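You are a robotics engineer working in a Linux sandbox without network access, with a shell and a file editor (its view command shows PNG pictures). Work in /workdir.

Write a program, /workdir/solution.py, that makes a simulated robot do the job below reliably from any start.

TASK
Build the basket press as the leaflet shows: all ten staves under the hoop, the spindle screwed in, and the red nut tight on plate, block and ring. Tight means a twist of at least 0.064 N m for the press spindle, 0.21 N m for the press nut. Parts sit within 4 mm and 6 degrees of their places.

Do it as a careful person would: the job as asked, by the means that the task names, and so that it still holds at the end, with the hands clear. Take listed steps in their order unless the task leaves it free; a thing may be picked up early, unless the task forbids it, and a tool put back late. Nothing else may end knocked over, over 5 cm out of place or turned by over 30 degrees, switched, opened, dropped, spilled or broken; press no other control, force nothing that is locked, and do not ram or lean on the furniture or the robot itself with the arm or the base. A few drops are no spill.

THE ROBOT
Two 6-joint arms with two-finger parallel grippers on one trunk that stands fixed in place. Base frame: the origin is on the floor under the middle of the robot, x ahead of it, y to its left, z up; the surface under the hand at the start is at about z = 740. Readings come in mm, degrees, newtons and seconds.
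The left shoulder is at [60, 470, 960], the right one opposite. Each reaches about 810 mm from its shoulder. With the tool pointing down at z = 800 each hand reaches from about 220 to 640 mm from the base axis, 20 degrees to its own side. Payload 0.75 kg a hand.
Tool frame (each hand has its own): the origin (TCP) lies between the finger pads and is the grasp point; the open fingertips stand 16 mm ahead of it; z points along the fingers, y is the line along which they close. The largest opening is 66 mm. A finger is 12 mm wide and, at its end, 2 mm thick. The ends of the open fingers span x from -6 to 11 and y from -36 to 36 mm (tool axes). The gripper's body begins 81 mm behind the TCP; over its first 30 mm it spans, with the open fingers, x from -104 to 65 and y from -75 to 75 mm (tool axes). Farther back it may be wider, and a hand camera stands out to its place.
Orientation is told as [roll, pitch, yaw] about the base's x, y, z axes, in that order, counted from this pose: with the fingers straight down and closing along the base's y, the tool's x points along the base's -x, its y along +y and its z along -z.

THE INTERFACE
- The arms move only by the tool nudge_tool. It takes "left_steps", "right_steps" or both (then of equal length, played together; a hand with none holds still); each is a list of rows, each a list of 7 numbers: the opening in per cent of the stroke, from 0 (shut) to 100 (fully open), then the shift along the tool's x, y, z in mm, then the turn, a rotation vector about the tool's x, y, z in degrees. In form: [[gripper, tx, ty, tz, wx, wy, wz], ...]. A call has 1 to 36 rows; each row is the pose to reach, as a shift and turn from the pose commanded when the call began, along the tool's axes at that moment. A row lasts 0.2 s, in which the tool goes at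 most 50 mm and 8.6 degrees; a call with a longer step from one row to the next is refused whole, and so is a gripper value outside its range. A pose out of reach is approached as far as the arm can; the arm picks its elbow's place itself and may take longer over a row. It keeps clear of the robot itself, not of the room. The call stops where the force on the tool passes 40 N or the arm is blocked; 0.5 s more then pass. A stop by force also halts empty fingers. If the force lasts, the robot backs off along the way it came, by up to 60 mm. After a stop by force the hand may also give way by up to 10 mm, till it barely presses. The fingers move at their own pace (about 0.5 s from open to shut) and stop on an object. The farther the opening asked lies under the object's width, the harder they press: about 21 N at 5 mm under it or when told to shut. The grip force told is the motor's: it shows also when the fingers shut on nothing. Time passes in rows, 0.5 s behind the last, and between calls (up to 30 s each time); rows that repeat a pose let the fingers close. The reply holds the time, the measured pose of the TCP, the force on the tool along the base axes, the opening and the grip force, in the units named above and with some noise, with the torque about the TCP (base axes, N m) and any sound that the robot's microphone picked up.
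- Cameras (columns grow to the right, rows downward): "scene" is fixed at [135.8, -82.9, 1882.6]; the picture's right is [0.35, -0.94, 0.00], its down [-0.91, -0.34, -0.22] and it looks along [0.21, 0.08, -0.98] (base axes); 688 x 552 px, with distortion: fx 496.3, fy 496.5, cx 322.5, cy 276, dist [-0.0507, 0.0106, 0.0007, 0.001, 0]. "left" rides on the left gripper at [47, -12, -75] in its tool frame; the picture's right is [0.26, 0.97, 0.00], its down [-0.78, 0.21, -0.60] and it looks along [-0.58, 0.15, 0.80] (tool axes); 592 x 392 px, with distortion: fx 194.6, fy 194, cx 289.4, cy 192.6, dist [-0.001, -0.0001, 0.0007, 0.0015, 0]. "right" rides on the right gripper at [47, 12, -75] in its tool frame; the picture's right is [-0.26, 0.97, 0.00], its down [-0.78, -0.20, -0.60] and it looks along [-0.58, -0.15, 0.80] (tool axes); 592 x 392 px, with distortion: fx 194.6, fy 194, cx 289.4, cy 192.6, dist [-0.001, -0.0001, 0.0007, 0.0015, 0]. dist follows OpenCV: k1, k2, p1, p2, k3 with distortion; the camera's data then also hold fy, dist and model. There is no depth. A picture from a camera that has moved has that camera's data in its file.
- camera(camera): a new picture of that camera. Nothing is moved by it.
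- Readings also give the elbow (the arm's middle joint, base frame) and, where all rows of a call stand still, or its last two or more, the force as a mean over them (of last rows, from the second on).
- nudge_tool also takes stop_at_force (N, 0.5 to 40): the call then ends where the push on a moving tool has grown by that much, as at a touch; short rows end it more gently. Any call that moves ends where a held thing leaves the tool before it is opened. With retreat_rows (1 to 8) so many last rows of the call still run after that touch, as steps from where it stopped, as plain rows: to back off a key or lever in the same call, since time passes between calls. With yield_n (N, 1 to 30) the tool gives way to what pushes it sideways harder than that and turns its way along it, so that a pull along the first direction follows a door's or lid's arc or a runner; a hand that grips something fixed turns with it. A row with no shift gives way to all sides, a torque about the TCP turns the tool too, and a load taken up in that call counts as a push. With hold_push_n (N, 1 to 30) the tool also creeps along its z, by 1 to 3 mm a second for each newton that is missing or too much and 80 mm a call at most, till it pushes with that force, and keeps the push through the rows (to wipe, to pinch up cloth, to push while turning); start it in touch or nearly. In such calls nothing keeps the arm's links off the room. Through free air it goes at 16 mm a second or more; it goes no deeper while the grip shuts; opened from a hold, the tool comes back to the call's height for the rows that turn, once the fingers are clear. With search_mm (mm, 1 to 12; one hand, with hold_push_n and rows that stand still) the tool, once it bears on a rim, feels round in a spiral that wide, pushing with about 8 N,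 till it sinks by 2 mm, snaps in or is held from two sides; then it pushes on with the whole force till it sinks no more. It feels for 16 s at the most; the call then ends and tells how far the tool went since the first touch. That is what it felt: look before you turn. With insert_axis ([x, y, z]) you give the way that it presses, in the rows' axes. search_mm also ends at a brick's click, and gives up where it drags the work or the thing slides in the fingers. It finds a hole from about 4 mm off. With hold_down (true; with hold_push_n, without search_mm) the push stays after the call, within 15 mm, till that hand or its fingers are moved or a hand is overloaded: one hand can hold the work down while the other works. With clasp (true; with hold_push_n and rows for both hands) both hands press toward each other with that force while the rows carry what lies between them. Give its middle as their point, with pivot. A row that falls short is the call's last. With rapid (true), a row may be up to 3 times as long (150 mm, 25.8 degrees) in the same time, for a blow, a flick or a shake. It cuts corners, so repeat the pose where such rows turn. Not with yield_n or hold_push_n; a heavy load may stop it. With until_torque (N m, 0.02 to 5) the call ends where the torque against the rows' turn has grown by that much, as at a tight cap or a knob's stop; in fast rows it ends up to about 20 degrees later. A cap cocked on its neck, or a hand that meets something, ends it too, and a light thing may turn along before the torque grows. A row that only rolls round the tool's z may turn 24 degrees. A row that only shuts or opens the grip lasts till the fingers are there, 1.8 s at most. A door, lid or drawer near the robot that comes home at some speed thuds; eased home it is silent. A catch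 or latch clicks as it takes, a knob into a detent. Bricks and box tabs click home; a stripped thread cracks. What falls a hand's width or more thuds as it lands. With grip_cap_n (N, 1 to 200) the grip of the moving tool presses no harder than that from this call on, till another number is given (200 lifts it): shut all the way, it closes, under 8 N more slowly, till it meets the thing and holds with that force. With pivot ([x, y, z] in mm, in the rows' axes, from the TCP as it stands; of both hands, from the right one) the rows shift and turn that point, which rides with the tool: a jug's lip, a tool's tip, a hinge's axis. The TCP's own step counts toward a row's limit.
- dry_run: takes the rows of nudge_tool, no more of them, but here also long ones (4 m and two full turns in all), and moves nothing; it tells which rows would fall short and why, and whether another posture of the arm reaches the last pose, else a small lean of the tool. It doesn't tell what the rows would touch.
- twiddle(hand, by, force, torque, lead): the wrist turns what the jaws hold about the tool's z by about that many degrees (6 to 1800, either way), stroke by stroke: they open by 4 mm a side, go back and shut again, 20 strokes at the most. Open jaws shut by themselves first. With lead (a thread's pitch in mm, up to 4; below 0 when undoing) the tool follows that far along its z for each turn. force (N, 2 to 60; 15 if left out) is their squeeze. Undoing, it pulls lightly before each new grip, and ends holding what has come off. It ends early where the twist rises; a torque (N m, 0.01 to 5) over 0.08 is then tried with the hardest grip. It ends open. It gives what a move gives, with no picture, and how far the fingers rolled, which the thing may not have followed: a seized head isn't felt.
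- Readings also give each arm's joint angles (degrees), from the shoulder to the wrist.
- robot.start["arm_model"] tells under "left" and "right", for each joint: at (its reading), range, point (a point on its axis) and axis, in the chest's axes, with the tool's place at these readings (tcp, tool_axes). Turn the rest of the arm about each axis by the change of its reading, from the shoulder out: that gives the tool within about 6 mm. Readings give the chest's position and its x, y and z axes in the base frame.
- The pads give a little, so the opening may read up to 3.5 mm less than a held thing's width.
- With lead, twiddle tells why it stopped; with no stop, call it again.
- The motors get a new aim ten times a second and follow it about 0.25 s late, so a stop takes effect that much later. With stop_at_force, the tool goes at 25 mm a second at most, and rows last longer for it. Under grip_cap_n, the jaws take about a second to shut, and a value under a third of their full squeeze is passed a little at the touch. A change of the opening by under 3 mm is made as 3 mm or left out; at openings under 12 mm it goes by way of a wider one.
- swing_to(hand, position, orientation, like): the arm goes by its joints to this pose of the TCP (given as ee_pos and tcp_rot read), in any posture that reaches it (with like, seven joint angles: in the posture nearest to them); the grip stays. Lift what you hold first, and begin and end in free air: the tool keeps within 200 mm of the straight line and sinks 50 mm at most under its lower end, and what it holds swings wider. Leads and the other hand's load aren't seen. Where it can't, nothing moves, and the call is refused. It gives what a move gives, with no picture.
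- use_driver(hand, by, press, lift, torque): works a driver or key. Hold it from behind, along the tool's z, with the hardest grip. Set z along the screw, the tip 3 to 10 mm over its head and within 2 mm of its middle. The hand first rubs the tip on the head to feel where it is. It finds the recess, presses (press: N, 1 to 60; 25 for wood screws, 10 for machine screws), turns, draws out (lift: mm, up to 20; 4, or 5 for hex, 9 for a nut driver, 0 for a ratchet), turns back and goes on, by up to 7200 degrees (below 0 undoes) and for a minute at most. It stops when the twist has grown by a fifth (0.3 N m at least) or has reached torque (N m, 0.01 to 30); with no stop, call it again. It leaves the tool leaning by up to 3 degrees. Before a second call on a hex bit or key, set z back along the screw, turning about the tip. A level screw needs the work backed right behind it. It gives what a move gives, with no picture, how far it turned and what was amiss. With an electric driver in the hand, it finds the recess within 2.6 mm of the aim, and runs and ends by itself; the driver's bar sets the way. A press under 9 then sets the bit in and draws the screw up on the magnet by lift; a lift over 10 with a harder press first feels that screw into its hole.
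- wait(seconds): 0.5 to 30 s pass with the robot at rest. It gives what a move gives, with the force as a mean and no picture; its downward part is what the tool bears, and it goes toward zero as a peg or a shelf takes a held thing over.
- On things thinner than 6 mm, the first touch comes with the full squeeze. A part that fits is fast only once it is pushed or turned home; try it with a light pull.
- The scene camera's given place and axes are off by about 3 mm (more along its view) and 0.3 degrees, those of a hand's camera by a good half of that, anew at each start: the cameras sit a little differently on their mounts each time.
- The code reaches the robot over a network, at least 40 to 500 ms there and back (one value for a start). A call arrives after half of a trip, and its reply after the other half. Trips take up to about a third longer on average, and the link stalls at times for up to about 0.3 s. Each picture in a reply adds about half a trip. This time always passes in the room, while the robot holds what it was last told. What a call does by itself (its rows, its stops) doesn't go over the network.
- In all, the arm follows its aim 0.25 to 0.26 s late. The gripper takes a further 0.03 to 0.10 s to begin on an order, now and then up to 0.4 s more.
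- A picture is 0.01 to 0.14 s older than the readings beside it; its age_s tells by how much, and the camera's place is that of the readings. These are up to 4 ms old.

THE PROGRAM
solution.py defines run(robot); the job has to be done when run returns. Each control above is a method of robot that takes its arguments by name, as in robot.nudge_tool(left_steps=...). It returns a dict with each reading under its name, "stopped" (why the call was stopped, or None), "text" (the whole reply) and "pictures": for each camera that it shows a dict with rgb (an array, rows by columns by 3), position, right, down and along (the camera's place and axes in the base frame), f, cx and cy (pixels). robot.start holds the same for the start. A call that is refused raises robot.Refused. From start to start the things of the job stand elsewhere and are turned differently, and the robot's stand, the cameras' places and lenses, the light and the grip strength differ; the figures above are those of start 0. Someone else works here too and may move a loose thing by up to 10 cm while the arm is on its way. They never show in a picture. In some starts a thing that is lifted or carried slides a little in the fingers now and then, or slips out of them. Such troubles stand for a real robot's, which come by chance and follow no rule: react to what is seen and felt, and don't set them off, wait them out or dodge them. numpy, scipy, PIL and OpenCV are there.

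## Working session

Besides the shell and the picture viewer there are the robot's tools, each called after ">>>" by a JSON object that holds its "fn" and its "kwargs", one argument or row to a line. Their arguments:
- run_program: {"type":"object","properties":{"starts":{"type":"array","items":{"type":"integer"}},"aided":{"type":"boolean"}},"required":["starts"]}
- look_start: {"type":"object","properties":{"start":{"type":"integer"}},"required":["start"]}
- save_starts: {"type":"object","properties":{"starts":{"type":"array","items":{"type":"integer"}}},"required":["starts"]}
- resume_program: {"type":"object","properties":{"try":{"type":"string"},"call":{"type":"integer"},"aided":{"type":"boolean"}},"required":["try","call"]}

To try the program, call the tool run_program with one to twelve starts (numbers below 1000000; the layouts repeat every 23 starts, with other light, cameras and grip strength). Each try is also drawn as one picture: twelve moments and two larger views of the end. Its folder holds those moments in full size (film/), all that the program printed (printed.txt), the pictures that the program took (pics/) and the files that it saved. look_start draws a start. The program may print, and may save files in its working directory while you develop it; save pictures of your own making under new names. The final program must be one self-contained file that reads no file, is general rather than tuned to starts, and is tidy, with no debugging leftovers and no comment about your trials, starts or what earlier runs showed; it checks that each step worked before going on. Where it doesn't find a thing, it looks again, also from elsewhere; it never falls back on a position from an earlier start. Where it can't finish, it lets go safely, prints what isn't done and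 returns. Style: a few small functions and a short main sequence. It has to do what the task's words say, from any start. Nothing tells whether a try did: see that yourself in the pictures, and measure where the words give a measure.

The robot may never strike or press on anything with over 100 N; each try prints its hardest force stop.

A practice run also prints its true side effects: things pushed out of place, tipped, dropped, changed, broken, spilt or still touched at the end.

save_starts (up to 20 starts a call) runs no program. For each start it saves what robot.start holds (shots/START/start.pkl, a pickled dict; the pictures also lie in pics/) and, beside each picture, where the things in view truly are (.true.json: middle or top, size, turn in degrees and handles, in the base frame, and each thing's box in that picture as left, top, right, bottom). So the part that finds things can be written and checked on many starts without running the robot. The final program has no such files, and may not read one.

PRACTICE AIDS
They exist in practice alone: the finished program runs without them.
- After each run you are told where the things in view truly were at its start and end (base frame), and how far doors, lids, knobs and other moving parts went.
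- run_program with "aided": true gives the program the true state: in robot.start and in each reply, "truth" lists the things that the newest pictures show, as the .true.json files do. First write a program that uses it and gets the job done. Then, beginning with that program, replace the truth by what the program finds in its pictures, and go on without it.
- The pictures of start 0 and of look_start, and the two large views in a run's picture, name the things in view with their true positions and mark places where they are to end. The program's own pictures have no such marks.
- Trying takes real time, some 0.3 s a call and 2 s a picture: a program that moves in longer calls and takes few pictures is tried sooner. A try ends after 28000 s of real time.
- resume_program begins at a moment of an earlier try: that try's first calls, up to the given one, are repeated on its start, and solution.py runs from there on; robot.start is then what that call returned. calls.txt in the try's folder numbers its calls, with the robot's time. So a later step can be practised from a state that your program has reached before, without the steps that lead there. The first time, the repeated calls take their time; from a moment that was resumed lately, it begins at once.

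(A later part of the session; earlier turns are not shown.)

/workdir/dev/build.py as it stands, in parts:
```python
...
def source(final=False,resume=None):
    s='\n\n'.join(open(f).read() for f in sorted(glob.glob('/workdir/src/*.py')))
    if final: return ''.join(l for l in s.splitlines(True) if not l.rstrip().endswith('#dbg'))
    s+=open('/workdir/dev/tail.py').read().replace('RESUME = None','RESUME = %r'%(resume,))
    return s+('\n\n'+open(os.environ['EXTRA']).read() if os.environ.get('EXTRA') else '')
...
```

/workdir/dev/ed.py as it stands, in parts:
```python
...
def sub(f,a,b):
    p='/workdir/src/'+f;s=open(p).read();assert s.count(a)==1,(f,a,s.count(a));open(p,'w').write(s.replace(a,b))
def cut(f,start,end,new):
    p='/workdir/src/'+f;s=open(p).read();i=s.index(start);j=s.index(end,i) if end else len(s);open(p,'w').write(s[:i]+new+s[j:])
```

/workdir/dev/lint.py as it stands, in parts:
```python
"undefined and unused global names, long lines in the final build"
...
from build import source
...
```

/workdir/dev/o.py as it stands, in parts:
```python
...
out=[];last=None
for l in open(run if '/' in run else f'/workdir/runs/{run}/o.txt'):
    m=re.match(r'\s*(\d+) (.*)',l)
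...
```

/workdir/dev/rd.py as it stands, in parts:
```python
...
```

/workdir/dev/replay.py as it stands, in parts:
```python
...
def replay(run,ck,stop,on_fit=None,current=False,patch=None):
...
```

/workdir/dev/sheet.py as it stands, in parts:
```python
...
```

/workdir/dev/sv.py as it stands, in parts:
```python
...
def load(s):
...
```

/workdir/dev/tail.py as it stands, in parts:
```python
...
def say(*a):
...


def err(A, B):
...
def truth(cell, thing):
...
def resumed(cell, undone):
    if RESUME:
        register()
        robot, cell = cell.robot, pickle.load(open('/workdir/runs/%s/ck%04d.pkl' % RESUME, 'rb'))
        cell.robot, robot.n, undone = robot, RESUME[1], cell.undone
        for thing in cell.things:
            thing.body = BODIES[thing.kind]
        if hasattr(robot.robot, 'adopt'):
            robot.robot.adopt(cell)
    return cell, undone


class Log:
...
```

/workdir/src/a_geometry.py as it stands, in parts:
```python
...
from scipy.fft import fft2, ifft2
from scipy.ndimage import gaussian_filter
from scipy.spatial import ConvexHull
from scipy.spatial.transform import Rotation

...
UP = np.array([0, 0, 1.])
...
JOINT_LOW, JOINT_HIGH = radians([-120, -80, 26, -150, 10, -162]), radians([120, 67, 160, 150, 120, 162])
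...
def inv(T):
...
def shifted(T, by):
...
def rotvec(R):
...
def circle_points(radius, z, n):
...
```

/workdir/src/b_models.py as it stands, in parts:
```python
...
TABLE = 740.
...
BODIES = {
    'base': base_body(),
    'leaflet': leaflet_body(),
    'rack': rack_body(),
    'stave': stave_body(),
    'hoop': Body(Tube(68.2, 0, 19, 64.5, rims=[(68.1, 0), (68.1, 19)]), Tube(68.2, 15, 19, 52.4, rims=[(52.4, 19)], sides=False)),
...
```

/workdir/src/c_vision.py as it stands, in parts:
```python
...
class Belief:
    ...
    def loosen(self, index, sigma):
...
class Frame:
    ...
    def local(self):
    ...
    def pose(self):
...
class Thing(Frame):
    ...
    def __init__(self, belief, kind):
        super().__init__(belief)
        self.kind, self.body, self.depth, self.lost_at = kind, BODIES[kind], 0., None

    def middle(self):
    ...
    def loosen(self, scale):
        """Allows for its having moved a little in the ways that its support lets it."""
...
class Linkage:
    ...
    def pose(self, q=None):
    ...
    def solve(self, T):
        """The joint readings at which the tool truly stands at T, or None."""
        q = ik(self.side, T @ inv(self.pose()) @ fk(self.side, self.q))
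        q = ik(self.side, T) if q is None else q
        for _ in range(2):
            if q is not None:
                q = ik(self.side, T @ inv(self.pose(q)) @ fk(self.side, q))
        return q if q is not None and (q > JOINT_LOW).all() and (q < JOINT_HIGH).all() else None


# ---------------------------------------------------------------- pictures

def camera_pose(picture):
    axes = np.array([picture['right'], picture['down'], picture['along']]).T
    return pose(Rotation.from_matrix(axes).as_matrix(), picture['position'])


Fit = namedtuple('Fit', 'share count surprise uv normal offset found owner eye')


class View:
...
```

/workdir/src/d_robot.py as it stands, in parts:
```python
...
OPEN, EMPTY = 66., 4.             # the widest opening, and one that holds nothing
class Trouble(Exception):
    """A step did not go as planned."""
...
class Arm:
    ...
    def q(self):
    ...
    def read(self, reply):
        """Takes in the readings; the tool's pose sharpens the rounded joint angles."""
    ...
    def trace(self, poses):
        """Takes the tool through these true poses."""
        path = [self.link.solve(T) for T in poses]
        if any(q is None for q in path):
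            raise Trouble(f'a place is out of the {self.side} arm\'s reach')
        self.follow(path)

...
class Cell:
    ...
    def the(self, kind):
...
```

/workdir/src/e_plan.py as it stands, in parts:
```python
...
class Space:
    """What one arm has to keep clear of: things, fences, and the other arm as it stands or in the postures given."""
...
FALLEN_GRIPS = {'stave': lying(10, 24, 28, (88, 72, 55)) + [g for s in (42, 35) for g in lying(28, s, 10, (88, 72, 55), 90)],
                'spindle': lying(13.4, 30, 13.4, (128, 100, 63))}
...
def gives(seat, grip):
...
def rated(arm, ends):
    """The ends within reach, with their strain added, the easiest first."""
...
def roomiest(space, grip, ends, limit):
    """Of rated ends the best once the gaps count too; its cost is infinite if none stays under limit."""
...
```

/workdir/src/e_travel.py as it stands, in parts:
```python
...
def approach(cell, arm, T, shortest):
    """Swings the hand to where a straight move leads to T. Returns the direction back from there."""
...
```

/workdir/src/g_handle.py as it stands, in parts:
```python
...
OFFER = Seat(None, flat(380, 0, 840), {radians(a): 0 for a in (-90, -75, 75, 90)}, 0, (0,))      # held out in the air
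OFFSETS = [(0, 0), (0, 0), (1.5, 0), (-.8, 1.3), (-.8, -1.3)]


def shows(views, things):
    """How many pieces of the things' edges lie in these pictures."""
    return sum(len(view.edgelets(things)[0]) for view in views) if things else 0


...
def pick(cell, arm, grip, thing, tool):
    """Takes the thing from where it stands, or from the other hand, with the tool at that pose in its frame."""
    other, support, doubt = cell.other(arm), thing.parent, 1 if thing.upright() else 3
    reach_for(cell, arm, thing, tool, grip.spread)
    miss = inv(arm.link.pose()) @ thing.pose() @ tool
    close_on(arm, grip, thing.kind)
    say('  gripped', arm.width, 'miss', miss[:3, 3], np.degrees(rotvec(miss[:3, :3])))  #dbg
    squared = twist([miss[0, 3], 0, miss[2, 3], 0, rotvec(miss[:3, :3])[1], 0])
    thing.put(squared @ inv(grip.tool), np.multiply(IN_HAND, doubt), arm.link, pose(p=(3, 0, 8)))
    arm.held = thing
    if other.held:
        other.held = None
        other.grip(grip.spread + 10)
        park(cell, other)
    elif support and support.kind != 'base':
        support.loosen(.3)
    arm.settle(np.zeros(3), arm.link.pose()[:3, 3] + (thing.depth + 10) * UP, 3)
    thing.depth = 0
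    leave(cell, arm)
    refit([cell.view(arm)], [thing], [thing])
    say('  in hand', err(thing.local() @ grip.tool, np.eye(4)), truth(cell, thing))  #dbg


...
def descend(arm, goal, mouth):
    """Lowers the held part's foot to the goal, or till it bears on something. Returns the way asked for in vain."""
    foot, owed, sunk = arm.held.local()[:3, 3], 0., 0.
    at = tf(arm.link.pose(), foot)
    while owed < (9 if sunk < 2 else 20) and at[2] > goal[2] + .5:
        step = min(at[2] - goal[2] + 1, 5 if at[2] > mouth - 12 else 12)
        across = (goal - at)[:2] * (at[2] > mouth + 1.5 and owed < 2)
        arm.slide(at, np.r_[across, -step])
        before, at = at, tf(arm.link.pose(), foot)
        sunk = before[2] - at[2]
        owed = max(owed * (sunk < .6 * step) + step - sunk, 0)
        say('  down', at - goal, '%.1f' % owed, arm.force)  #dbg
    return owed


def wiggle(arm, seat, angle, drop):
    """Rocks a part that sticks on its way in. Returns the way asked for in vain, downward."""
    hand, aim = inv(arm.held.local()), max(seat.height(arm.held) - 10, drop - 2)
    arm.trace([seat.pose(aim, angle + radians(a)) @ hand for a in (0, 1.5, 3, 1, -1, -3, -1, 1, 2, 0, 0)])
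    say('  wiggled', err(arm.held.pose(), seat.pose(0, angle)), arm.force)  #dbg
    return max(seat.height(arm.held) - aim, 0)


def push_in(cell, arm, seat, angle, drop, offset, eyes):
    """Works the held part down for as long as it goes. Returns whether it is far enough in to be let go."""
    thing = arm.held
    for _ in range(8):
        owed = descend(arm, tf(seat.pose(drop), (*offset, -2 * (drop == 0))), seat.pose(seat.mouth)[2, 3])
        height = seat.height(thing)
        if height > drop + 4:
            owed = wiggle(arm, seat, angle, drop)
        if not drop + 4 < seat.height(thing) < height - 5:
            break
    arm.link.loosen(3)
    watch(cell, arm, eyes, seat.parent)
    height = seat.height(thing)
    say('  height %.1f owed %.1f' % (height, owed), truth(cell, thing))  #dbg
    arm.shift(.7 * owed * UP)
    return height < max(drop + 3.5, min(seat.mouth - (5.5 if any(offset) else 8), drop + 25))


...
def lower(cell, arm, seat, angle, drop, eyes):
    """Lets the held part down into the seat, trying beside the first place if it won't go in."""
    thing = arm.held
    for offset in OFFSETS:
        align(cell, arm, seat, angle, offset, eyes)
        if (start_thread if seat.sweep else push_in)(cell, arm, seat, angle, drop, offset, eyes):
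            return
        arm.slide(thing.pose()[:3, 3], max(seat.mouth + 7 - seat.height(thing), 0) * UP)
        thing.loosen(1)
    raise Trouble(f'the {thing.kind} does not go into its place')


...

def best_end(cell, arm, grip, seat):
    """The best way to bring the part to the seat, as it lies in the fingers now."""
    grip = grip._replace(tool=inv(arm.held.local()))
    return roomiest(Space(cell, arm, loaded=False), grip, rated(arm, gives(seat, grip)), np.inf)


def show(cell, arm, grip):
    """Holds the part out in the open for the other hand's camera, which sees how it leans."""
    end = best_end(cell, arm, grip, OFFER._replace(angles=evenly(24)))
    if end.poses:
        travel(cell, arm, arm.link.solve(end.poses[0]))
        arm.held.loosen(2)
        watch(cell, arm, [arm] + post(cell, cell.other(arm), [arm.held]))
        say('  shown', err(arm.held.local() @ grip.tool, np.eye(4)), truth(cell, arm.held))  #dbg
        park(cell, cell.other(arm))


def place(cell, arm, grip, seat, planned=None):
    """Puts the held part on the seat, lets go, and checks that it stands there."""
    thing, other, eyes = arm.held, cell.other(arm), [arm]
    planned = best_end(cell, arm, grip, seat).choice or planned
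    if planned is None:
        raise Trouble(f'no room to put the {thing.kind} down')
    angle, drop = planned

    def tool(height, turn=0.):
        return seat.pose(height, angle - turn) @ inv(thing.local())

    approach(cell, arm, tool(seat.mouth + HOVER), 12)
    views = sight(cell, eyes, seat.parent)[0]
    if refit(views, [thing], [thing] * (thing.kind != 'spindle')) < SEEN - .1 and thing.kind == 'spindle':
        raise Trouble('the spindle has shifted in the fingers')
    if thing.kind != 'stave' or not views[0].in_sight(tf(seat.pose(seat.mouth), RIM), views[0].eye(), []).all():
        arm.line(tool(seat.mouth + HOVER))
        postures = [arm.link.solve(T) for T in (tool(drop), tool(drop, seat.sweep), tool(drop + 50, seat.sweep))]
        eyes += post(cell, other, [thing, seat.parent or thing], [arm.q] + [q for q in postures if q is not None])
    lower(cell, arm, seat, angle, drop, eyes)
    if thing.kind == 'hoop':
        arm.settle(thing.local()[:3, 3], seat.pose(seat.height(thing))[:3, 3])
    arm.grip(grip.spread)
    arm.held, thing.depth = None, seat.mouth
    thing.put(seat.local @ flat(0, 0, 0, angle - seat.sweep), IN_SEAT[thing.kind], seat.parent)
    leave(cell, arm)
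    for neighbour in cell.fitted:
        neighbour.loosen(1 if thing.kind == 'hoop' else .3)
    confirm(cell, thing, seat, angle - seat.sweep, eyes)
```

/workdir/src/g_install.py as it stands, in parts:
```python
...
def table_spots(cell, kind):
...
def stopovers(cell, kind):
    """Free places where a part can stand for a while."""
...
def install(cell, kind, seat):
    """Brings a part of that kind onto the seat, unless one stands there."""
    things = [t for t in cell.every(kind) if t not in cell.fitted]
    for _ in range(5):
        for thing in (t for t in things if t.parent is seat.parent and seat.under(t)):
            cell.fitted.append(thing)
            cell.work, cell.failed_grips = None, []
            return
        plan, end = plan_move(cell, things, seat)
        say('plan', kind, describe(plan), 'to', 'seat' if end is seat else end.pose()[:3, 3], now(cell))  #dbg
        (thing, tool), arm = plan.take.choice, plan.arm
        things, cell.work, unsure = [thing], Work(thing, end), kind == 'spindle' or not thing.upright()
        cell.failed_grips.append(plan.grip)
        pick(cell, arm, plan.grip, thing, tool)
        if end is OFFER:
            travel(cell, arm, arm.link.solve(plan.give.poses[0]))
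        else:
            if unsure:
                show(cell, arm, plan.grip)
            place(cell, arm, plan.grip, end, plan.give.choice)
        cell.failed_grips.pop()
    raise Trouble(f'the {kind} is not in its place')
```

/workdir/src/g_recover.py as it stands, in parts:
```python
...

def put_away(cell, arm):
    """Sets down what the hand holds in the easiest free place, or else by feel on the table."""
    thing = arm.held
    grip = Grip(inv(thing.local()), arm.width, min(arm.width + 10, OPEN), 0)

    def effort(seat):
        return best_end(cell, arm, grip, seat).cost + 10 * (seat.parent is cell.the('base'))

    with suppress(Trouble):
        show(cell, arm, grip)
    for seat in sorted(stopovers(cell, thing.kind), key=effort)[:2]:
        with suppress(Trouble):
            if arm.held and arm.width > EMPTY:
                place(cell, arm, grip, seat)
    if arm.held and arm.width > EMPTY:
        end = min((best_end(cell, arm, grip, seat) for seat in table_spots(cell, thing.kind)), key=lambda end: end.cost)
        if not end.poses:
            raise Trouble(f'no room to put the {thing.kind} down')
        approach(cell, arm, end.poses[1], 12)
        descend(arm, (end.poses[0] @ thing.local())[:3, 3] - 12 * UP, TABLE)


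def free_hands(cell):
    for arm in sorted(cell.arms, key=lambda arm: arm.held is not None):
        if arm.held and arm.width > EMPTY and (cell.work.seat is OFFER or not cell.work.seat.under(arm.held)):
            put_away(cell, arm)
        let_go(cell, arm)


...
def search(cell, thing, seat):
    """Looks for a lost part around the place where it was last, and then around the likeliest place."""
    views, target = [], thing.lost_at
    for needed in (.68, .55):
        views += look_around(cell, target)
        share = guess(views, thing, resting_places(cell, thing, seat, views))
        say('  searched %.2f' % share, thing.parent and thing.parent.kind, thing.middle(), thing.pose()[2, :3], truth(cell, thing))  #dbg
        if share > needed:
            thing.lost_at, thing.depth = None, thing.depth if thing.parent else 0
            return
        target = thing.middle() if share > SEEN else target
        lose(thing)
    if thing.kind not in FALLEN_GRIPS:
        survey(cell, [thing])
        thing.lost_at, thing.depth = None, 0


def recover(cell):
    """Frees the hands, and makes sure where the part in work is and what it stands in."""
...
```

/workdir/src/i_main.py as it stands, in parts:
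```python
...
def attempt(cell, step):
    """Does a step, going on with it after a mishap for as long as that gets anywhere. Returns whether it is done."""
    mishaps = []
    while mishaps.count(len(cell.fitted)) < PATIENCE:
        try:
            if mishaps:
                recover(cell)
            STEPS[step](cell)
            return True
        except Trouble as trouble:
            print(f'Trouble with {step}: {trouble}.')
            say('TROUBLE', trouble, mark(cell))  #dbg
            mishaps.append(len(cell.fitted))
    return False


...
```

```bash
cd /workdir; python3 dev/o.py 037_start27 458 700 'down \[|leave|approach' | cut -c1-250 | head -48; echo; python3 dev/o.py 037_start35 1040 1110 'leave|approach' | cut -c1-250 | head -24
```

```text
458 guess hoop | searched -1.00 None [5000 0 749.5] [0 0 1] T[398 -55 749] yaw -82 tilt 0 m[4602 55 0.5]
477 find hoop [(.93, [394.0, -56.0]] | plan hoop L6/w16/t30/z22/d2 to seat
480 hoop 1 .91* l109
482 base 18 .90* l45 | hoop 1 .92* l92
491 gripped 15.4 miss [0.4 0.3 0.6] [0.1 -1.2 0.2]
495 hoop 1 .91* l70 | in hand [-1.4 -0.1 2.2 0.1 -0.9 -0.5] T[367 -53 770] yaw -81 tilt 2 m[-1.8 -2.1 -0.8]
498 base 11 .84* l300 | hoop 1 .84* l71
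503 base 11 .85* l286 r209 | hoop 1 .88* l71 | hoop 1 .86* r66 | align [-1.1 0 -2 0 0.3 -0.7] T[544 84 895] yaw 1 tilt 1 m[-1.9 -3.5 -0.4]
510 wiggled [0.6 -2.7 14.3 -0.4 -0.7 -0.8] [3.3 -3.7 6.2]
512 base 11 .83* l278 r202 | hoop 1 .85* l67 | hoop 1 .84* r68 | height 12.7 owed 8.4 T[546 83 891] yaw 0 tilt 1 m[-1 -3.3 -1.7]
517 base 11 .83* l287 r211 | hoop 1 .82* l68 | hoop 1 .86* r68 | align [-2 0.3 -3.6 0.9 0.3 -0.1] T[543 83 894] yaw 1 tilt 1 m[-1.7 -2.9 -1]
525 wiggled [-3.4 -3.2 13.6 -0.5 -0.5 -1.1] [3 -4.7 5.7]
527 base 11 .83* l292 r198 | hoop 1 .78* l68 | hoop 1 .85* r69 | height 13.1 owed 8.6 T[543 80 891] yaw 0 tilt 2 m[-1.5 -3.5 -1.2]
532 base 11 .84* l300 r214 | hoop 1 .85* l70 | hoop 1 .81* r69 | align [-1.8 -2.5 4.1 -0.1 0.1 -0.5] T[545 81 902] yaw 1 tilt 1 m[-2 -3 -1.2]
539 wiggled [-1.1 -3.8 13.8 -0.4 -0.6 -0.9] [2.5 -4.8 4.8]
541 base 11 .82* l295 r203 | hoop 1 .83* l70 | hoop 1 .86* r69 | height 13.6 owed 8.2 T[546 80 891] yaw 0 tilt 1 m[-1.6 -3 -0.8]
546 base 11 .84* l304 r209 | hoop 1 .84* l70 | hoop 1 .80* r69 | align [-3 -1.8 -1 0.2 0.3 -0.4] T[543 81 897] yaw 1 tilt 1 m[-1.3 -3.1 -1.4]
550 base 11 .83* l292 r223 | hoop 1 .83* l70 | hoop 1 .88* r67 | align [1.5 0.1 0.5 0.7 0.5 -0.2] T[546 85 899] yaw 1 tilt 1 m[-1.7 -2.9 -1.9]
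555 wiggled [-0.1 -3.1 13.8 -0.4 -0.7 -0.9] [3.3 -5.5 7.1]
557 base 11 .81* l292 r204 | hoop 1 .81* l70 | hoop 1 .85* r69 | height 13.8 owed 9.0 T[546 81 891] yaw 0 tilt 1 m[-1.8 -3.2 -0.6]
562 base 11 .84* l297 r211 | hoop 1 .84* l70 | hoop 1 .84* r68 | align [-2.1 -0.4 0.6 0.4 0.3 -0.3] T[543 83 899] yaw 1 tilt 1 m[-1.4 -3.4 -1.8]
570 wiggled [-3.6 -4.3 13.6 -0.4 -0.4 -1.2] [4 -5.7 5.3]
572 base 11 .81* l304 r202 | hoop 1 .88* l69 | hoop 1 .86* r69 | height 14.2 owed 8.7 T[544 79 891] yaw 0 tilt 1 m[-1.4 -3.5 -0.2]
574 TROUBLE the hoop does not go into its place
579 base 18 .73* l254 r323 | hoop 1 .92* l69 | hoop 1 .82* r112 | shown [0.6 -0.4 -0.8 -0.1 -0.4 0.6] T[379 4 841] yaw -80 tilt 1 m[-1.6 -1.8 -0.2]
582 hoop 1 .89* l70
587 base 18 .71* .73 l7 r138 | hoop 1 .89* l70 | hoop 1 .94* r99 | align [-2 -0.5 -4.2 -0.2 0.4 -0.7] T[301 4 750] yaw -124 tilt 0 m[-1.4 -2.1 0.3]
594 base 18 .70* .74 None r138 | hoop 1 .85* l70 | hoop 1 .93* r98 | height 0.3 owed 0.4 T[303 1 750] yaw -124 tilt 0 m[-1.2 -1.4 -0.2]
601 base 18 .75* l68 r179 | guess hoop .93* .93 | placed [-1.1 1 0 0 0 0.3] T[302 3 749] yaw -124 tilt 0 m[-1 -1.9 0.5]
606 hoop 1 .86* l140 | hoop 1 .86* l140 | plan hoop L7/w16/t10/z20/d2 to seat
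610 base 18 .58* .60 l79 | hoop 1 .86* l75
612 base 18 .67* .53 l76 | hoop 1 .74* l64
621 gripped 15.2 miss [-0.4 0.8 1.9] [0.1 0.1 0.1]
624 hoop 1 .89* l52 | in hand [-1.2 -0.1 1.5 0.1 0.5 -0.2] T[300 2 790] yaw -124 tilt 3 m[-1.1 -2.1 0.1]
626 base 11 .88* l277 | hoop 1 .86* l52
631 base 11 .85* l297 r232 | hoop 1 .81* l52 | hoop 1 .81* r73 | align [-1.5 -2 3.2 -0.2 -0.1 -0.2] T[544 83 901] yaw -148 tilt 1 m[-1.2 -4.4 -1.2]
636 base 11 .85* l293 r231 | hoop 1 .81* l49 | hoop 1 .83* r73 | align [-0.3 0.3 -1.3 0 -0.2 0.2] T[544 85 897] yaw -147 tilt 1 m[-1.5 -4 -1.6]
644 wiggled [-1.8 -4.6 13.5 -0.3 -0.1 -0.3] [0.6 -1 1]
646 base 11 .85* l312 r218 | hoop 1 .63* .86* l51 | hoop 1 .80* r74 | height 13.0 owed 8.5 T[545 80 890] yaw -148 tilt 1 m[-1.1 -4.4 -0.4]
651 base 11 .85* l299 r234 | hoop 1 .88* l52 | hoop 1 .78* r73 | align [-1.9 -3 0.9 0.6 -0.1 0] T[544 81 899] yaw -148 tilt 1 m[-0.9 -3.7 -1.5]
656 base 11 .84* l291 r233 | hoop 1 .90* l53 | hoop 1 .77* r73 | align [0.3 0.3 0.2 0.7 0 0.2] T[544 85 898] yaw -147 tilt 1 m[-0.9 -3.7 -1.1]
664 base 11 .86* l267 r199 | hoop 1 .86* l52 | hoop 1 .85* r74 | height 2.0 owed 0.9 T[544 85 879] yaw -148 tilt 2 m[-1.7 -4.4 -0.4]
668 base 11 .83* l225 r194 | guess hoop .67* .74* | placed [0.3 -0.3 -3 0.1 0.2 -0] T[544 85 876] yaw -148 tilt 0 m[-0.6 -4.1 -2.4] | STEP ['centring the hoop'] | STEP ['starting the spindle'] | plan spindle R2/w13/t70/z73/d0 to [380 0 840]
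673 holder 2 .77* r118
675 holder 2 .85* r149
683 gripped 13.0 miss [-0.7 -0.2 -0.4] [-0.1 -0.3 0]
686 spindle 1 .80* r50 | in hand [-2 0 -0.1 0 -0.5 -0.1] T[564 -308 894] yaw -82 tilt 1 m[-3.5 -2.3 1]
687 plan spindle L0/w13/t30/z137/d0 to seat

1043 gripped 28.1 miss [-1.2 0.1 -0.2] [0.6 -0.3 0.2]
1046 nut 1 .78* l58 | in hand [-2.3 0.3 -0.8 0 0.2 0.1] T[366 258 797] yaw 110 tilt 1 m[10.9 -1.1 -0.7]
1048 base 16 .89* l280 | nut 1 .73* l58
1053 base 16 .83* l341 r220 | nut 1 .78* l58 | nut 1 .53* r12 | align [-2.5 0 -6 0 0.6 0] T[542 -13 930] yaw 45 tilt 0 m[9.6 -2.4 0.4]
1058 base 16 .87* l319 r226 | nut 1 .77* l57 | nut 1 .53* r12 | align [0.8 0.4 1 0.3 0.5 0.2] T[545 -15 938] yaw 46 tilt 0 m[9.1 -2.5 -0.7]
1062 down [-2.2 -1.2 4.2] 0.0 [1.3 0.1 -0.8]
1063 down [0.7 -0.2 0.4] 1.2 [-3.1 5.5 -1.8]
1065 pulled [-1.3 2.4 1.8] [16.1 -16.5 -15.8] T[545 -15 926] yaw 2 tilt 0 m[7.4 -3.1 1.1]
1070 base 16 .62* .66 l74 r226 | guess nut .38* .38 | nut 1 .43* .38 .41 l97 r14 | placed [0 0.2 0 0 0 1.6] T[545 -15 926] yaw 2 tilt 0 m[8.5 -2.1 1.9] | TROUBLE the nut is not in its place
1076 nut 1 .67* .64 r28 | STEP ['tightening the nut'] | crank right [42.5 45]
1080 base 16 .84* r216 | guess nut .75* | entry 270 height 10.4 T[545 -15 926] yaw 2 tilt 0 m[8.6 -1.9 -0.3]
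1085 base 16 .83* r245 | guess nut .80* | entry 245 height 9.6 T[545 -15 925] yaw 159 tilt 0 m[8.4 -1.8 -0]
1090 base 16 .85* r251 | guess nut .77* | entry 243 height 8.6 T[545 -15 924] yaw -22 tilt 0 m[8.4 -1.7 0]
1095 base 16 .85* r254 | guess nut .78* | entry 246 height 7.6 T[545 -15 923] yaw 160 tilt 0 m[8.4 -1.6 -0]
1100 base 16 .87* r266 | guess nut .75* | entry 247 height 6.6 T[545 -15 922] yaw -20 tilt 0 m[8.5 -1.6 0]
1105 base 16 .88* r265 | guess nut .73* | entry 248 height 5.7 T[545 -15 921] yaw 160 tilt 0 m[8.5 -1.7 0.1]
1110 base 16 .87* r260 | guess nut .79* | entry 246 height 4.8 T[545 -15 920] yaw -21 tilt 0 m[8.5 -1.6 0.2]
```

```bash
cd /workdir; python3 dev/o.py 037_start27 503 526 'xxx' | grep down | cut -c1-200; python3 dev/o.py 037_start27 636 664 'xxx' | grep down | cut -c1-200;python3 - <<'E'
import pickle,numpy as np
log=pickle.load(open('/workdir/runs/037_start27/log.pkl','rb'))
for n,name,k,r in log:
    if n in (498,512,541,572,626,646,664,668):
        T=[t for t in r.get('truth') or [] if 'oak' in t['name']]
        print(n,[(int(np.degrees(np.arctan2(t['centre'][1]-85,t['centre'][0]-545))),round(float(np.hypot(t['centre'][1]-85,t['centre'][0]-545)),1),t['tilt']) for t in sorted(T,key=lambda t:np.arctan2(t['centre'][1]-85,t['centre'][0]-545))])
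E
python3 dev/rd.py 037_start27 503 511 hoop | cut -c1-200;python3 dev/rd.py 037_start27 636 664 hoop | cut -c1-200
```

```text
507 down [1.1 -1.1 12.9] 3.9 [2.3 -2 -2.2]
508 down [1.6 -2.1 10.4] 6.4 [0.5 -0.4 -1.6]
509 down [2.3 -4.8 10.9] 11.8 [-3 2.5 5.8]
521 down [-0.9 -0.2 10.9] 0.1 [1.6 -2.6 -2.4]
522 down [-0.5 -2.4 8.5] 2.8 [3.3 -4.1 2.3]
523 down [-0.3 -4.6 9.2] 8.4 [1.8 -4.2 8.4]
524 down [0.3 -6.6 10] 14.3 [-3 0.5 8.4]
640 down [0.9 -0.9 15.9] 1.9 [3.9 -3.3 -2.4]
641 down [-0.3 -0.1 11.6] 0.6 [4.5 -4.5 -0.7]
642 down [0.3 -1.2 12.1] 6.2 [4.9 -4.9 4.7]
643 down [0.5 -2.2 13] 12.1 [2 -2.7 7.1]
657 down [-1.2 1.3 14.3] 1.0 [6.5 -5 -1.9]
658 down [-0.8 1.4 9.8] 0.5 [6.6 -6.4 -0.7]
659 down [-0.2 1.3 10.2] 5.9 [5.1 -5.1 2.8]
660 down [-0.6 1.6 5.6] 0.4 [2.7 -2.2 -1.1]
661 down [0.1 -0.3 4] 3.8 [3.2 -3.1 2.8]
662 down [-0.5 0.4 -0.1] 0.9 [1.5 -2.5 -1.3]
498 [(-143, 57.2, 0), (-108, 56.9, 0), (-71, 56.9, 0), (-36, 57.2, 0), (0, 57.0, 1), (35, 58.0, 0), (71, 56.9, 0), (107, 59.8, 2), (144, 57.4, 0), (180, 57.0, 0)]
512 [(-143, 57.2, 0), (-108, 56.9, 0), (-71, 56.9, 0), (-36, 57.2, 0), (0, 57.0, 1), (35, 58.0, 0), (71, 56.9, 0), (107, 59.8, 3), (144, 57.4, 0), (180, 57.0, 0)]
541 [(-143, 57.2, 0), (-108, 56.9, 0), (-71, 56.9, 0), (-36, 57.2, 0), (0, 57.0, 1), (35, 58.0, 0), (71, 56.9, 0), (107, 59.8, 3), (144, 56.6, 0), (180, 57.0, 0)]
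572 [(-143, 57.2, 0), (-108, 56.9, 0), (-71, 56.9, 0), (-36, 57.2, 0), (0, 57.0, 1), (35, 58.0, 0), (71, 56.9, 0), (107, 58.8, 1), (144, 56.6, 0), (180, 57.0, 0)]
626 [(-143, 57.2, 0), (-108, 56.9, 0), (-71, 56.9, 0), (-35, 56.6, 1), (0, 58.0, 0), (35, 58.0, 0), (71, 56.9, 0), (107, 60.7, 4), (180, 57.0, 0)]
646 [(-143, 57.2, 0), (-108, 56.9, 0), (-71, 56.9, 0), (-35, 56.6, 1), (0, 58.0, 0), (36, 57.2, 0), (71, 56.9, 0), (107, 58.8, 2), (144, 56.6, 0), (180, 57.0, 0)]
664 [(-143, 57.2, 0), (-108, 56.9, 0), (-71, 56.9, 0), (-35, 56.6, 1), (0, 58.0, 0), (36, 57.2, 0), (71, 56.9, 0), (107, 57.6, 0), (144, 58.0, 1), (180, 57.0, 0)]
668 [(-143, 57.2, 0), (-108, 57.9, 0), (-71, 56.9, 0), (-36, 57.2, 0), (0, 57.0, 1), (35, 58.0, 0), (71, 56.9, 0), (108, 57.9, 1), (144, 56.6, 0), (180, 57.0, 0)]
504 l 2 t1065 [508, 136, 910] w 15.4 g 33.8 F [4, -5, -2] ('hoop', [543, 84, 895], 0, 1) 
505 l 2 t1066 [508, 136, 911] w 15.4 g 33.5 F [0, -1, -6] ('hoop', [543, 85, 895], 0, 1) 
506 l 2 t1067 [509, 136, 911] w 15.4 g 33.0 F [2, -3, -2] ('hoop', [544, 85, 896], 0, 1) 
507 l 3 t1068 [510, 135, 909] w 15.4 g 32.7 F [2, -2, -2] ('hoop', [546, 84, 895], 0, 0) 
508 l 3 t1069 [510, 134, 906] w 15.4 g 32.9 F [0, 0, -2] ('hoop', [546, 83, 892], 1, 1) 
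509 l 3 t1071 [511, 132, 906] w 15.4 g 33.0 F [-3, 2, 6] ('hoop', [547, 80, 893], 0, 1) 
510 l 11 t1074 [511, 134, 906] w 15.5 g 32.7 F [3, -4, 6] ('hoop', [546, 83, 891], 0, 1) 
637 l 2 t1293 [509, 137, 911] w 15.1 g 32.9 F [-2, 1, -5] ('hoop', [543, 85, 898], -147, 1) 
638 l 2 t1294 [511, 136, 912] w 15.1 g 32.9 F [2, -2, -2] ('hoop', [545, 83, 899], -147, 1) 
639 l 2 t1295 [511, 136, 911] w 15.1 g 33.0 F [2, -1, -2] ('hoop', [545, 83, 899], -147, 1) 
640 l 3 t1296 [511, 136, 908] w 15.1 g 32.8 F [4, -3, -2] ('hoop', [545, 83, 895], -147, 1) 
641 l 3 t1298 [510, 136, 904] w 15.1 g 33.0 F [4, -4, -1] ('hoop', [544, 84, 891], -147, 1) 
642 l 3 t1299 [510, 136, 904] w 15.2 g 32.9 F [5, -5, 5] ('hoop', [544, 83, 892], -147, 1) 
643 l 3 t1300 [510, 135, 904] w 15.2 g 33.0 F [2, -3, 7] ('hoop', [544, 82, 892], -147, 1) 
644 l 11 t1303 [512, 132, 904] w 15.2 g 33.1 F [1, -1, 1] ('hoop', [545, 79, 890], -148, 1) 
647 l 1 t1306 [510, 134, 905] w 15.2 g 33.4 F [-2, 3, -3] ('hoop', [544, 81, 891], -148, 1) 
648 l 4 t1307 [510, 134, 914] w 15.2 g 33.1 F [-3, 3, -5] ('hoop', [544, 81, 900], -148, 2) 
649 l 1 t1308 [511, 133, 914] w 15.2 g 33.0 F [6, -5, -2] ('hoop', [544, 81, 899], -148, 1) 
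652 l 3 t1311 [510, 137, 907] w 15.2 g 32.7 F [8, -6, -3] ('hoop', [544, 85, 892], -148, 2) 
653 l 3 t1312 [509, 138, 910] w 15.2 g 32.8 F [6, -4, -4] ('hoop', [543, 86, 895], -147, 2) 
654 l 3 t1313 [510, 137, 912] w 15.2 g 33.3 F [-3, 2, -4] ('hoop', [544, 85, 898], -147, 1) 
657 l 3 t1316 [509, 138, 908] w 15.2 g 33.4 F [6, -5, -2] ('hoop', [543, 85, 894], -147, 1) 
658 l 3 t1317 [510, 138, 904] w 15.2 g 32.8 F [7, -6, -1] ('hoop', [543, 85, 890], -148, 1) 
659 l 3 t1318 [510, 138, 903] w 15.2 g 32.8 F [5, -5, 3] ('hoop', [544, 85, 890], -148, 1) 
660 l 3 t1320 [510, 138, 899] w 15.4 g 32.6 F [3, -2, -1] ('hoop', [544, 86, 885], -148, 2) 
661 l 3 t1321 [510, 136, 896] w 15.2 g 32.8 F [3, -3, 3] ('hoop', [544, 84, 884], -148, 2) 
662 l 3 t1322 [510, 137, 892] w 15.2 g 33.0 F [2, -2, -1] ('hoop', [544, 85, 880], -148, 2) 
```

```bash
cd /workdir; cat > dev/stat.py <<'E'
"stat.py RUNS: attempts per insertion, by kind"
import sys,re,glob,collections
S=collections.defaultdict(list)
for r in sys.argv[1:]:
    for f in sorted(glob.glob(f'/workdir/runs/{r}*/o.txt')):
        cur=None
        for l in open(f):
            m=re.match(r'\s*(\d+) +(\S+) (.*)',l)
            if not m: continue
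            if m[2]=='plan': cur=[f.split('/')[-2][-5:].lstrip('start')+':'+m[1],0,0];S[m[3].split()[0]].append(cur)
            elif cur and m[2] in('height','pulled'): cur[1]+=1
            elif cur and m[2]=='wiggled': cur[2]+=1
for k,v in S.items():
    v=[x for x in v if x[1]]
    print(k,len(v),'wiggled',sum(x[2]>0 for x in v),'retried',[f'{x[0]}x{x[1]}' for x in v if x[1]>1])
E
mv dev/stat.py dev/tries.py; python3 dev/tries.py 034 035 037; cat dev/lean.py | head -30; cat dev/replay.py
```

```text
stave 234 wiggled 67 retried ['28:111x6', '31:208x2', '31:310x2', '32:377x5', '24:312x3', '25:373x2', '28:559x2']
hoop 18 wiggled 3 retried ['27:477x6', '27:606x2']
spindle 16 wiggled 0 retried ['44:502x2', '25:571x2', '39:663x3', '27:687x2']
plate 16 wiggled 1 retried []
block 16 wiggled 3 retried []
ring 16 wiggled 3 retried ['29:788x2']
nut 15 wiggled 0 retried []
"tilts of staves standing in the base, over time"
import sys,pickle,glob,numpy as np
for f in sorted(sum((glob.glob(f'/workdir/runs/{r}_*/log.pkl') for r in sys.argv[1:]),[])):
    log=pickle.load(open(f,'rb'));seen={}
    for n,name,k,r in log:
        if name=='camera':
            for t in r.get('truth') or []:
                if 'oak' in t['name'] and abs(t['centre'][2]-832)<1.5 and t['tilt']>=2:
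                    seen.setdefault(int(round(t['yaw']/18)),[]).append((n,t['tilt']))
    print(f.split('/')[-2],len(log),{k:(v[0][0],v[-1][0],max(t for _,t in v),v[-1][1]) for k,v in seen.items()})
"""Replays a logged try offline. replay(run, ck, stop) -> module namespace, cell; hooks: on_fit(ns,cell,views,things,share)"""
import sys,os,glob,pickle,re,numpy as np,cv2
from PIL import Image
sys.path.insert(0,'/workdir/dev')
from sheet import sheet
class Stop(BaseException): pass
class Refused(Exception): pass
def load_log(run):
    log=pickle.load(open(f'/workdir/runs/{run}/log.pkl','rb'))
    pngs=[f for f in sorted(glob.glob(f'/workdir/runs/{run}/pics/*.png'),key=lambda f:int(os.path.basename(f).split('_')[0])) if not os.path.basename(f).startswith('000')]
    cams=[e for e in log if e[1]=='camera']
    files=dict(zip([e[0] for e in cams][::-1],pngs[::-1]))
    return log,files
class Replay:
    Refused=Refused
    def __init__(s,run,ck,stop):
        s.log,s.files=load_log(run);s.stop=stop
        s.start=pickle.load(open(f'/workdir/runs/{run}/start.pkl','rb'))
        s.i=next(i for i,e in enumerate(s.log) if e[0]>ck or 'refused' in e[3] and e[0]==ck)
    def __getattr__(s,name):
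        if name=='adopt': raise AttributeError
        def call(**k):
            if s.i>=len(s.log): raise Stop
            n,nm,kw,r=s.log[s.i]
            if n>s.stop: raise Stop
            if nm!=name: print('DIVERGED at',n,nm,name);raise Stop
            s.i+=1
            if 'refused' in r: raise Refused(r['refused'])
            r=dict(r)
            if name=='camera': r['pictures']={c:{**p,'rgb':np.array(Image.open(s.files[n]).convert('RGB'))} for c,p in r['pictures'].items()}
            return r
        return call
def replay(run,ck,stop,on_fit=None,current=False,patch=None):
    os.makedirs('/tmp/replay',exist_ok=True);os.chdir('/tmp/replay')
    if current:
        import build;src=build.source()
    else: src=open(f'/workdir/runs/{run}/solution.py').read()
    src=re.sub(r'\nRESUME = .*','\nRESUME = %r'%((run,ck),) if ck else '\nRESUME = None',src)
    if not os.path.exists(f'/workdir/runs/{run}/ck%04d.pkl'%ck): print('no checkpoint')
    ns={'__name__':'prog'};exec(compile(src,'solution.py','exec'),ns);box=[]
    res=ns['resumed']
    def resumed(c,u):
        c,u=res(c,u);box.append(c);return c,u
    ns['resumed']=resumed;ns['mark']=lambda *a:''
    if on_fit:
        refit=ns['refit']
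        def hooked(views,things,*a,**k):
            share=refit(views,things,*a,**k);on_fit(ns,box[0],views,things,share);return share
        ns['refit']=hooked
    if patch: patch(ns)
    ns['Log'].save=lambda s:None
    try: ns['run'](Replay(run,ck,stop))
    except Stop: pass
    os.chdir('/workdir')
    return ns,box[0]
def paint(rgb,polys,scale=3,box=None,gamma=.7,dots=None):
    im=((rgb/255.)**gamma*255).astype(np.uint8);x0,y0,x1,y1=box or (0,0,im.shape[1],im.shape[0])
    im=cv2.resize(im[y0:y1,x0:x1],None,fx=scale,fy=scale,interpolation=cv2.INTER_CUBIC)
    f=lambda uv:(((np.clip(uv,-3000,3000)-[x0,y0]+.5)*scale-.5)*16).astype(np.int32)
    for c,ls in polys:
        for uv in ls: cv2.polylines(im,[f(uv)],False,c,1,cv2.LINE_AA,4)
    return im
def overlay(v,things,size=None,out=520,bare=False):
    C=v.eye();L=[];sc=v.occluders()
    for t in things: L+=list(v.visible(t,C,sc)[1])
    h,w=v.image.shape[:2]
    c=np.array(L)[:,1] if L else np.array([[0,0],[w,h]]);size=int(min(size or (c.max(0)-c.min(0)).max()+40,h));c=(c.min(0)+c.max(0))/2
    x0=int(np.clip(c[0]-size/2,0,w-size));y0=int(np.clip(c[1]-size/2,0,h-size))
    return paint(v.picture['rgb'],[] if bare else [((0,255,0),L)],out/size,(x0,y0,x0+size,y0+size),.8)
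if __name__=='__main__':
    "replay.py RUN kind|all calls... : overlays after the fits"
    run,kind,calls=sys.argv[1],sys.argv[2],[int(a) for a in sys.argv[3:]]
    ck=int(os.environ.get("CK",-1));ck=ck if ck>=0 else max(int(f[-8:-4]) for f in glob.glob(f'/workdir/runs/{run}/ck*.pkl') if int(f[-8:-4])<min(calls))
    ims={}
    def on_fit(ns,cell,views,things,share):
        for v in views:
            if v.tag[1] in calls and kind in ('all',things[0].kind):
                ims[v.tag[1]]=overlay(v,cell.things if kind=='all' else things,size=int(os.environ.get('SIZE',0)),out=int(os.environ.get('OUT',520)))
    replay(run,ck,max(calls)+1,on_fit)
    sheet(list(ims.values()),'/workdir/view/a.png',min(3,len(ims)),labels=list(ims))
```

```bash
cd /workdir; export OMP_NUM_THREADS=1 OPENBLAS_NUM_THREADS=1; cat > dev/lean3.py <<'E'
import sys,glob,re,numpy as np
from replay import *
for run in sys.argv[1:]:
    L=open(f'/workdir/runs/{run}/o.txt').read().split('\n')
    ck=next(int(l.split()[0]) for l in L if "STEP ['the hoop']" in l)
    if 'TROUBLE' in ''.join(l for l in L if l[:4].strip().isdigit() and ck<=int(l.split()[0])<ck+30): ck=next(int(l.split()[0]) for l in L if 'TROUBLE' in l and int(l.split()[0])>ck)
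    def patch(ns):
        w=ns['sight']
        def sight(cell,eyes,anchor,without=None):
            views,share=w(cell,eyes,anchor,without)
            if len(eyes)==2 and anchor and anchor.kind=='base':
                base=cell.the('base').pose();out=[]
                T=[t for t in cell.robot.truth if 'oak' in t['name']];c=np.round((np.mean([t['centre'] for t in T],0)-5)/10)*10+5 if 0 else None
                by=round((base[1,3]-35)/50)*50+35;bx=round((base[0,3]-545)/50)*50+545
                def lean(t):
                    M=ns['inv'](base)@t.pose();return np.degrees(M[:2,2]@M[:2,3]/56.6)
                st=[t for t in cell.fitted if t.kind=='stave']
                for t in st:
                    a=lean(t);cell.belief.loosen(t.index[3],np.radians(2.5));s=ns['fit_all'](views,[t]);b=lean(t)
                    m=t.middle()-base[:3,3]+(bx,by,740);tt=min(T,key=lambda x:np.linalg.norm(m-x['centre']))
                    r=np.hypot(tt['centre'][0]-bx,tt['centre'][1]-by)-57 if np.linalg.norm(m-tt['centre'])<10 else np.nan
                    out.append('%.1f>%.1f(%.1f|%d,%.0f)'%(a,b,s,tt['tilt'],r))
                print(run[-7:],' '.join(out),flush=True);raise Stop
            return views,share
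        ns['sight']=sight
        if ck>0:
            att=ns['attempt']
            def attempt(cell,step):
                if cell.work and cell.work.thing.kind=='hoop': ns['recover'](cell)
                return att(cell,step)
            ns['attempt']=attempt
    try: replay(run,ck,ck+200,None,False,patch)
    except Exception as e: print(run,repr(e))
E
cd dev; timeout 560 python3 lean3.py 037_start27 037_start25 037_start29 037_start24 037_start35 037_start28 037_start32 2>&1 | cut -c1-260
```

```text
start27 -0.5>-0.4(0.9|1,0) 0.0>-0.2(0.8|0,1) 0.1>-0.2(0.8|0,0) -0.2>-0.1(0.8|0,-0) 2.2>2.2(0.6|2,3) -0.4>-0.5(0.8|0,-0) -0.1>-0.6(0.6|0,0) -0.4>1.2(0.5|0,-0) -0.2>0.1(0.7|0,0) -0.3>-0.5(0.6|0,0)
start25 0.4>0.4(0.4|1,0) -0.0>-0.0(0.6|0,1) -0.4>-1.7(0.6|3,-1) -0.3>0.1(0.6|4,-3) -0.2>-1.5(0.8|3,-1) -0.3>-0.3(0.6|0,0) -0.0>-0.3(0.7|0,1) -0.1>0.0(0.7|1,1) -0.2>0.1(0.7|0,0) 0.2>0.2(0.8|0,1)
start29 0.1>0.1(0.8|0,1) -4.8>-4.7(0.6|4,-3) -0.8>-0.8(0.5|0,-0) -1.1>-1.1(0.8|1,-0) -0.3>-0.3(0.7|0,-0) -0.1>0.6(0.6|0,-0) -0.6>-0.2(0.6|0,0) 0.6>0.6(0.7|1,1) 0.1>-0.7(0.5|0,-0) 0.1>0.1(0.6|0,1)
start24 3.0>2.9(0.7|0,1) -3.9>-4.0(0.7|4,-2) -0.5>-0.5(0.6|0,-0) -0.2>-0.3(0.8|0,1) -0.3>-0.3(0.9|0,-0) 0.1>0.7(0.6|0,1) 0.3>1.2(0.7|0,1) 0.0>0.1(0.6|0,1) 0.6>0.7(0.6|0,1) 0.5>0.5(0.8|0,1)
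start35 -0.1>0.0(0.9|0,0) -0.2>-0.3(0.9|0,1) -0.5>-0.5(0.9|0,-0) -0.3>-0.3(0.8|0,1) -0.4>-0.3(0.8|0,0) -0.2>0.0(0.8|0,1) 0.0>-0.1(0.8|0,1) 0.0>-0.0(0.8|0,1) 0.1>0.1(0.0|0,1) -0.7>-0.7(0.7|0,0)
start28 -0.6>-0.6(0.6|0,0) -0.3>-0.4(0.6|0,1) 0.5>0.6(0.8|1,1) -0.5>-1.6(0.6|0,0) -0.3>-0.3(0.8|1,1) -0.3>-0.2(0.7|0,1) -0.1>-0.0(0.7|0,1) -0.1>-0.5(0.7|0,-0) 0.2>0.2(0.8|0,1) 0.3>0.3(0.7|0,1)
start32 -0.0>3.7(0.5|0,1) -0.2>-0.2(0.6|0,0) -0.0>-1.9(0.4|0,1) -0.4>-0.4(0.8|0,0) -0.3>-0.3(0.8|0,1) -0.7>-0.6(0.5|0,0) 0.2>0.5(0.7|0,-0) 1.0>1.0(0.7|1,2) -0.0>0.0(0.9|0,0) 0.2>0.4(0.8|0,1)
```

```bash
cd /workdir; cat > /tmp/e1.py <<'E'
import sys;sys.path.insert(0,'/workdir/dev')
from ed import *
sub('a_geometry.py','from scipy.ndimage import gaussian_filter\n','from scipy.ndimage import gaussian_filter\nfrom scipy.optimize import least_squares\n')
sub('c_vision.py','''        return q if q is not None and (q > JOINT_LOW).all() and (q < JOINT_HIGH).all() else None
''','''        return q if q is not None and (q > JOINT_LOW).all() and (q < JOINT_HIGH).all() else None

    def nearest(self, T):
        """As solve, but at the edge of the reach it lets the tool lean a little."""
        def miss(q):
            off = inv(T) @ self.pose(q)
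            return np.r_[off[:3, 3], 30 * rotvec(off[:3, :3])]

        if (q := self.solve(T)) is not None:
            return q
        fit = least_squares(miss, self.q.clip(JOINT_LOW, JOINT_HIGH), bounds=(JOINT_LOW, JOINT_HIGH))
        return fit.x if norm(fit.fun) < 3 else None
''')
sub('c_vision.py','''        self.kind, self.body, self.depth, self.lost_at = kind, BODIES[kind], 0., None
''','''        self.kind, self.body, self.depth = kind, BODIES[kind], 0.
        self.grip = self.lost_at = None
''')
sub('d_robot.py','path = [self.link.solve(T) for T in poses]','path = [self.link.nearest(T) for T in poses]')
sub('g_handle.py','    arm.held = thing\n','    arm.held, thing.grip = thing, grip\n')
sub('g_handle.py','''        step = min(at[2] - goal[2] + 1, 5 if at[2] > mouth - 12 else 12)
        across = (goal - at)[:2] * (at[2] > mouth + 1.5 and owed < 2)
''','''        across = (goal - at)[:2] * (at[2] > mouth + 1 + min(owed, 2))
        step = min(at[2] - goal[2] + 1, 1 if norm(across) > 1.2 else 5 if at[2] > mouth - 12 else 12)
''')
cut('g_handle.py','def wiggle(','def push_in','''def wiggle(arm, seat, angle, drop):
    """Rocks a part that sticks on its way in. Returns the way asked for in vain, downward."""
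    thing, height = arm.held, seat.height(arm.held)
    aim = max(height - 10, drop - 2)
    poses = [seat.pose(aim, angle + radians(a)) for a in (0, 1.5, 3, 1, -1, -3, -1, 1, 2, 0, 0)]
    if thing.kind == 'hoop' and height > seat.mouth - 4:      # circling catches the staves that lean outward
        poses = [shifted(poses[0], by) for by in circle_points(4, 0, 16)] + poses[-2:]
    arm.trace([T @ inv(thing.local()) for T in poses])
    say('  wiggled', err(arm.held.pose(), seat.pose(0, angle)), arm.force, truth(arm.cell, thing))  #dbg
    return max(seat.height(thing) - aim, 0)


''')
sub('g_handle.py','''    for offset in OFFSETS:
''','''    for offset in OFFSETS * (2 if thing.kind == 'hoop' else 1):
''')
sub('g_handle.py','OFFSETS = [(0, 0), (0, 0), (1.5, 0), (-.8, 1.3), (-.8, -1.3)]','OFFSETS = np.array([(0, 0), (0, 0), (1.5, 0), (-.8, 1.3), (-.8, -1.3)])')
cut('g_handle.py','def best_end(','def show','''def best_end(cell, arm, seat, tool=None):
    """The best way to bring the held part to the seat, as it lies in the fingers now or with the tool as given."""
    grip = arm.held.grip._replace(tool=inv(arm.held.local()) if tool is None else tool)
    return roomiest(Space(cell, arm, loaded=False), grip, rated(arm, gives(seat, grip)), np.inf)


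''')
sub('g_handle.py','def show(cell, arm, grip):','def show(cell, arm):')
sub('g_handle.py','best_end(cell, arm, grip, OFFER._replace','best_end(cell, arm, OFFER._replace')
sub('g_handle.py',"say('  shown', err(arm.held.local() @ grip.tool,","say('  shown', err(arm.held.local() @ arm.held.grip.tool,")
sub('g_handle.py','def place(cell, arm, grip, seat, planned=None):','def place(cell, arm, seat, planned=None):')
sub('g_handle.py','best_end(cell, arm, grip, seat).choice','best_end(cell, arm, seat).choice')
sub('g_handle.py','''    arm.grip(grip.spread)
    arm.held, thing.depth''','''    arm.grip(thing.grip.spread)
    arm.held, thing.depth''')
sub('g_install.py','show(cell, arm, plan.grip)','show(cell, arm)')
sub('g_install.py','place(cell, arm, plan.grip, end,','place(cell, arm, end,')
cut('g_recover.py','def put_away','def free_hands','''def put_away(cell, arm):
    """Sets down what the hand holds in the easiest free place, or else by feel on the table."""
    thing = arm.held

    def effort(seat):
        return best_end(cell, arm, seat).cost + 10 * (seat.parent is cell.the('base'))

    with suppress(Trouble):
        show(cell, arm)
    for seat in sorted(stopovers(cell, thing.kind), key=effort)[:2]:
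        with suppress(Trouble):
            if arm.held and arm.width > EMPTY:
                place(cell, arm, seat)
    if arm.held and arm.width > EMPTY:
        ends = [best_end(cell, arm, seat, thing.grip.tool) for seat in table_spots(cell, thing.kind)]
        if not any(end.poses for end in ends):
            raise Trouble(f'no room to put the {thing.kind} down')
        low, high = min(ends, key=lambda end: end.cost).poses
        approach(cell, arm, high, 12)
        descend(arm, (low @ thing.local())[:3, 3] - 12 * UP, TABLE)


''')
sub('g_recover.py','''    for needed in (.68, .55):
''','''    for needed in (.68, .55) if thing.kind in FALLEN_GRIPS else (.55,):
''')
E
python3 /tmp/e1.py; python3 - <<'E'
s=open('/workdir/dev/tail.py').read()
s=s.replace("""            thing.body = BODIES[thing.kind]
""","""            thing.body = BODIES[thing.kind]
        for arm in cell.arms:
            if arm.held and not getattr(arm.held, 'grip', None):
                arm.held.grip = cell.failed_grips[-1]
        cell.mended = not cell.work
""")
open('/workdir/dev/tail.py','w').write(s)
E
python3 - <<'E'
import sys;sys.path.insert(0,'/workdir/dev')
from ed import *
sub('i_main.py','''            if mishaps:
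                recover(cell)
''','''            if not cell.__dict__.pop('mended', True): recover(cell)  #dbg
            if mishaps:
                recover(cell)
''')
E
python3 dev/lint.py; export OMP_NUM_THREADS=1 OPENBLAS_NUM_THREADS=1; timeout 500 python3 dev/dry.py 12 | cut -c1-600; python3 dev/build.py 037_start29 881
```

```text
undefined set()
unused {'run', 'POCKET_RADIUS'}
unused methods []
2122 lines; over 120: 28
12 calls 686 cpu 107 #0  L2/t30>560,38 R14e/t60 #4  L4e/t20 #3  L7/t50/d9 #1  L2/t40 #2  L3/t30 #9  L4/t30>486,-15 R2/t40 #8  L4/t30>486,-15 R1/t30 #7  L7/t60 #5  L4/t30 #6  L4/t40/d5 hoop R8/w16/t30/d8 spindle R1/w13/t40 strokes right 100 R0/w13/t50 plate R5/w42/t40/d20 block R3/w52/t30/d3 ring R6/w36/t30/d3 nut L3/w30/t40 crank right [43.24 40.  ]
2281 lines
```

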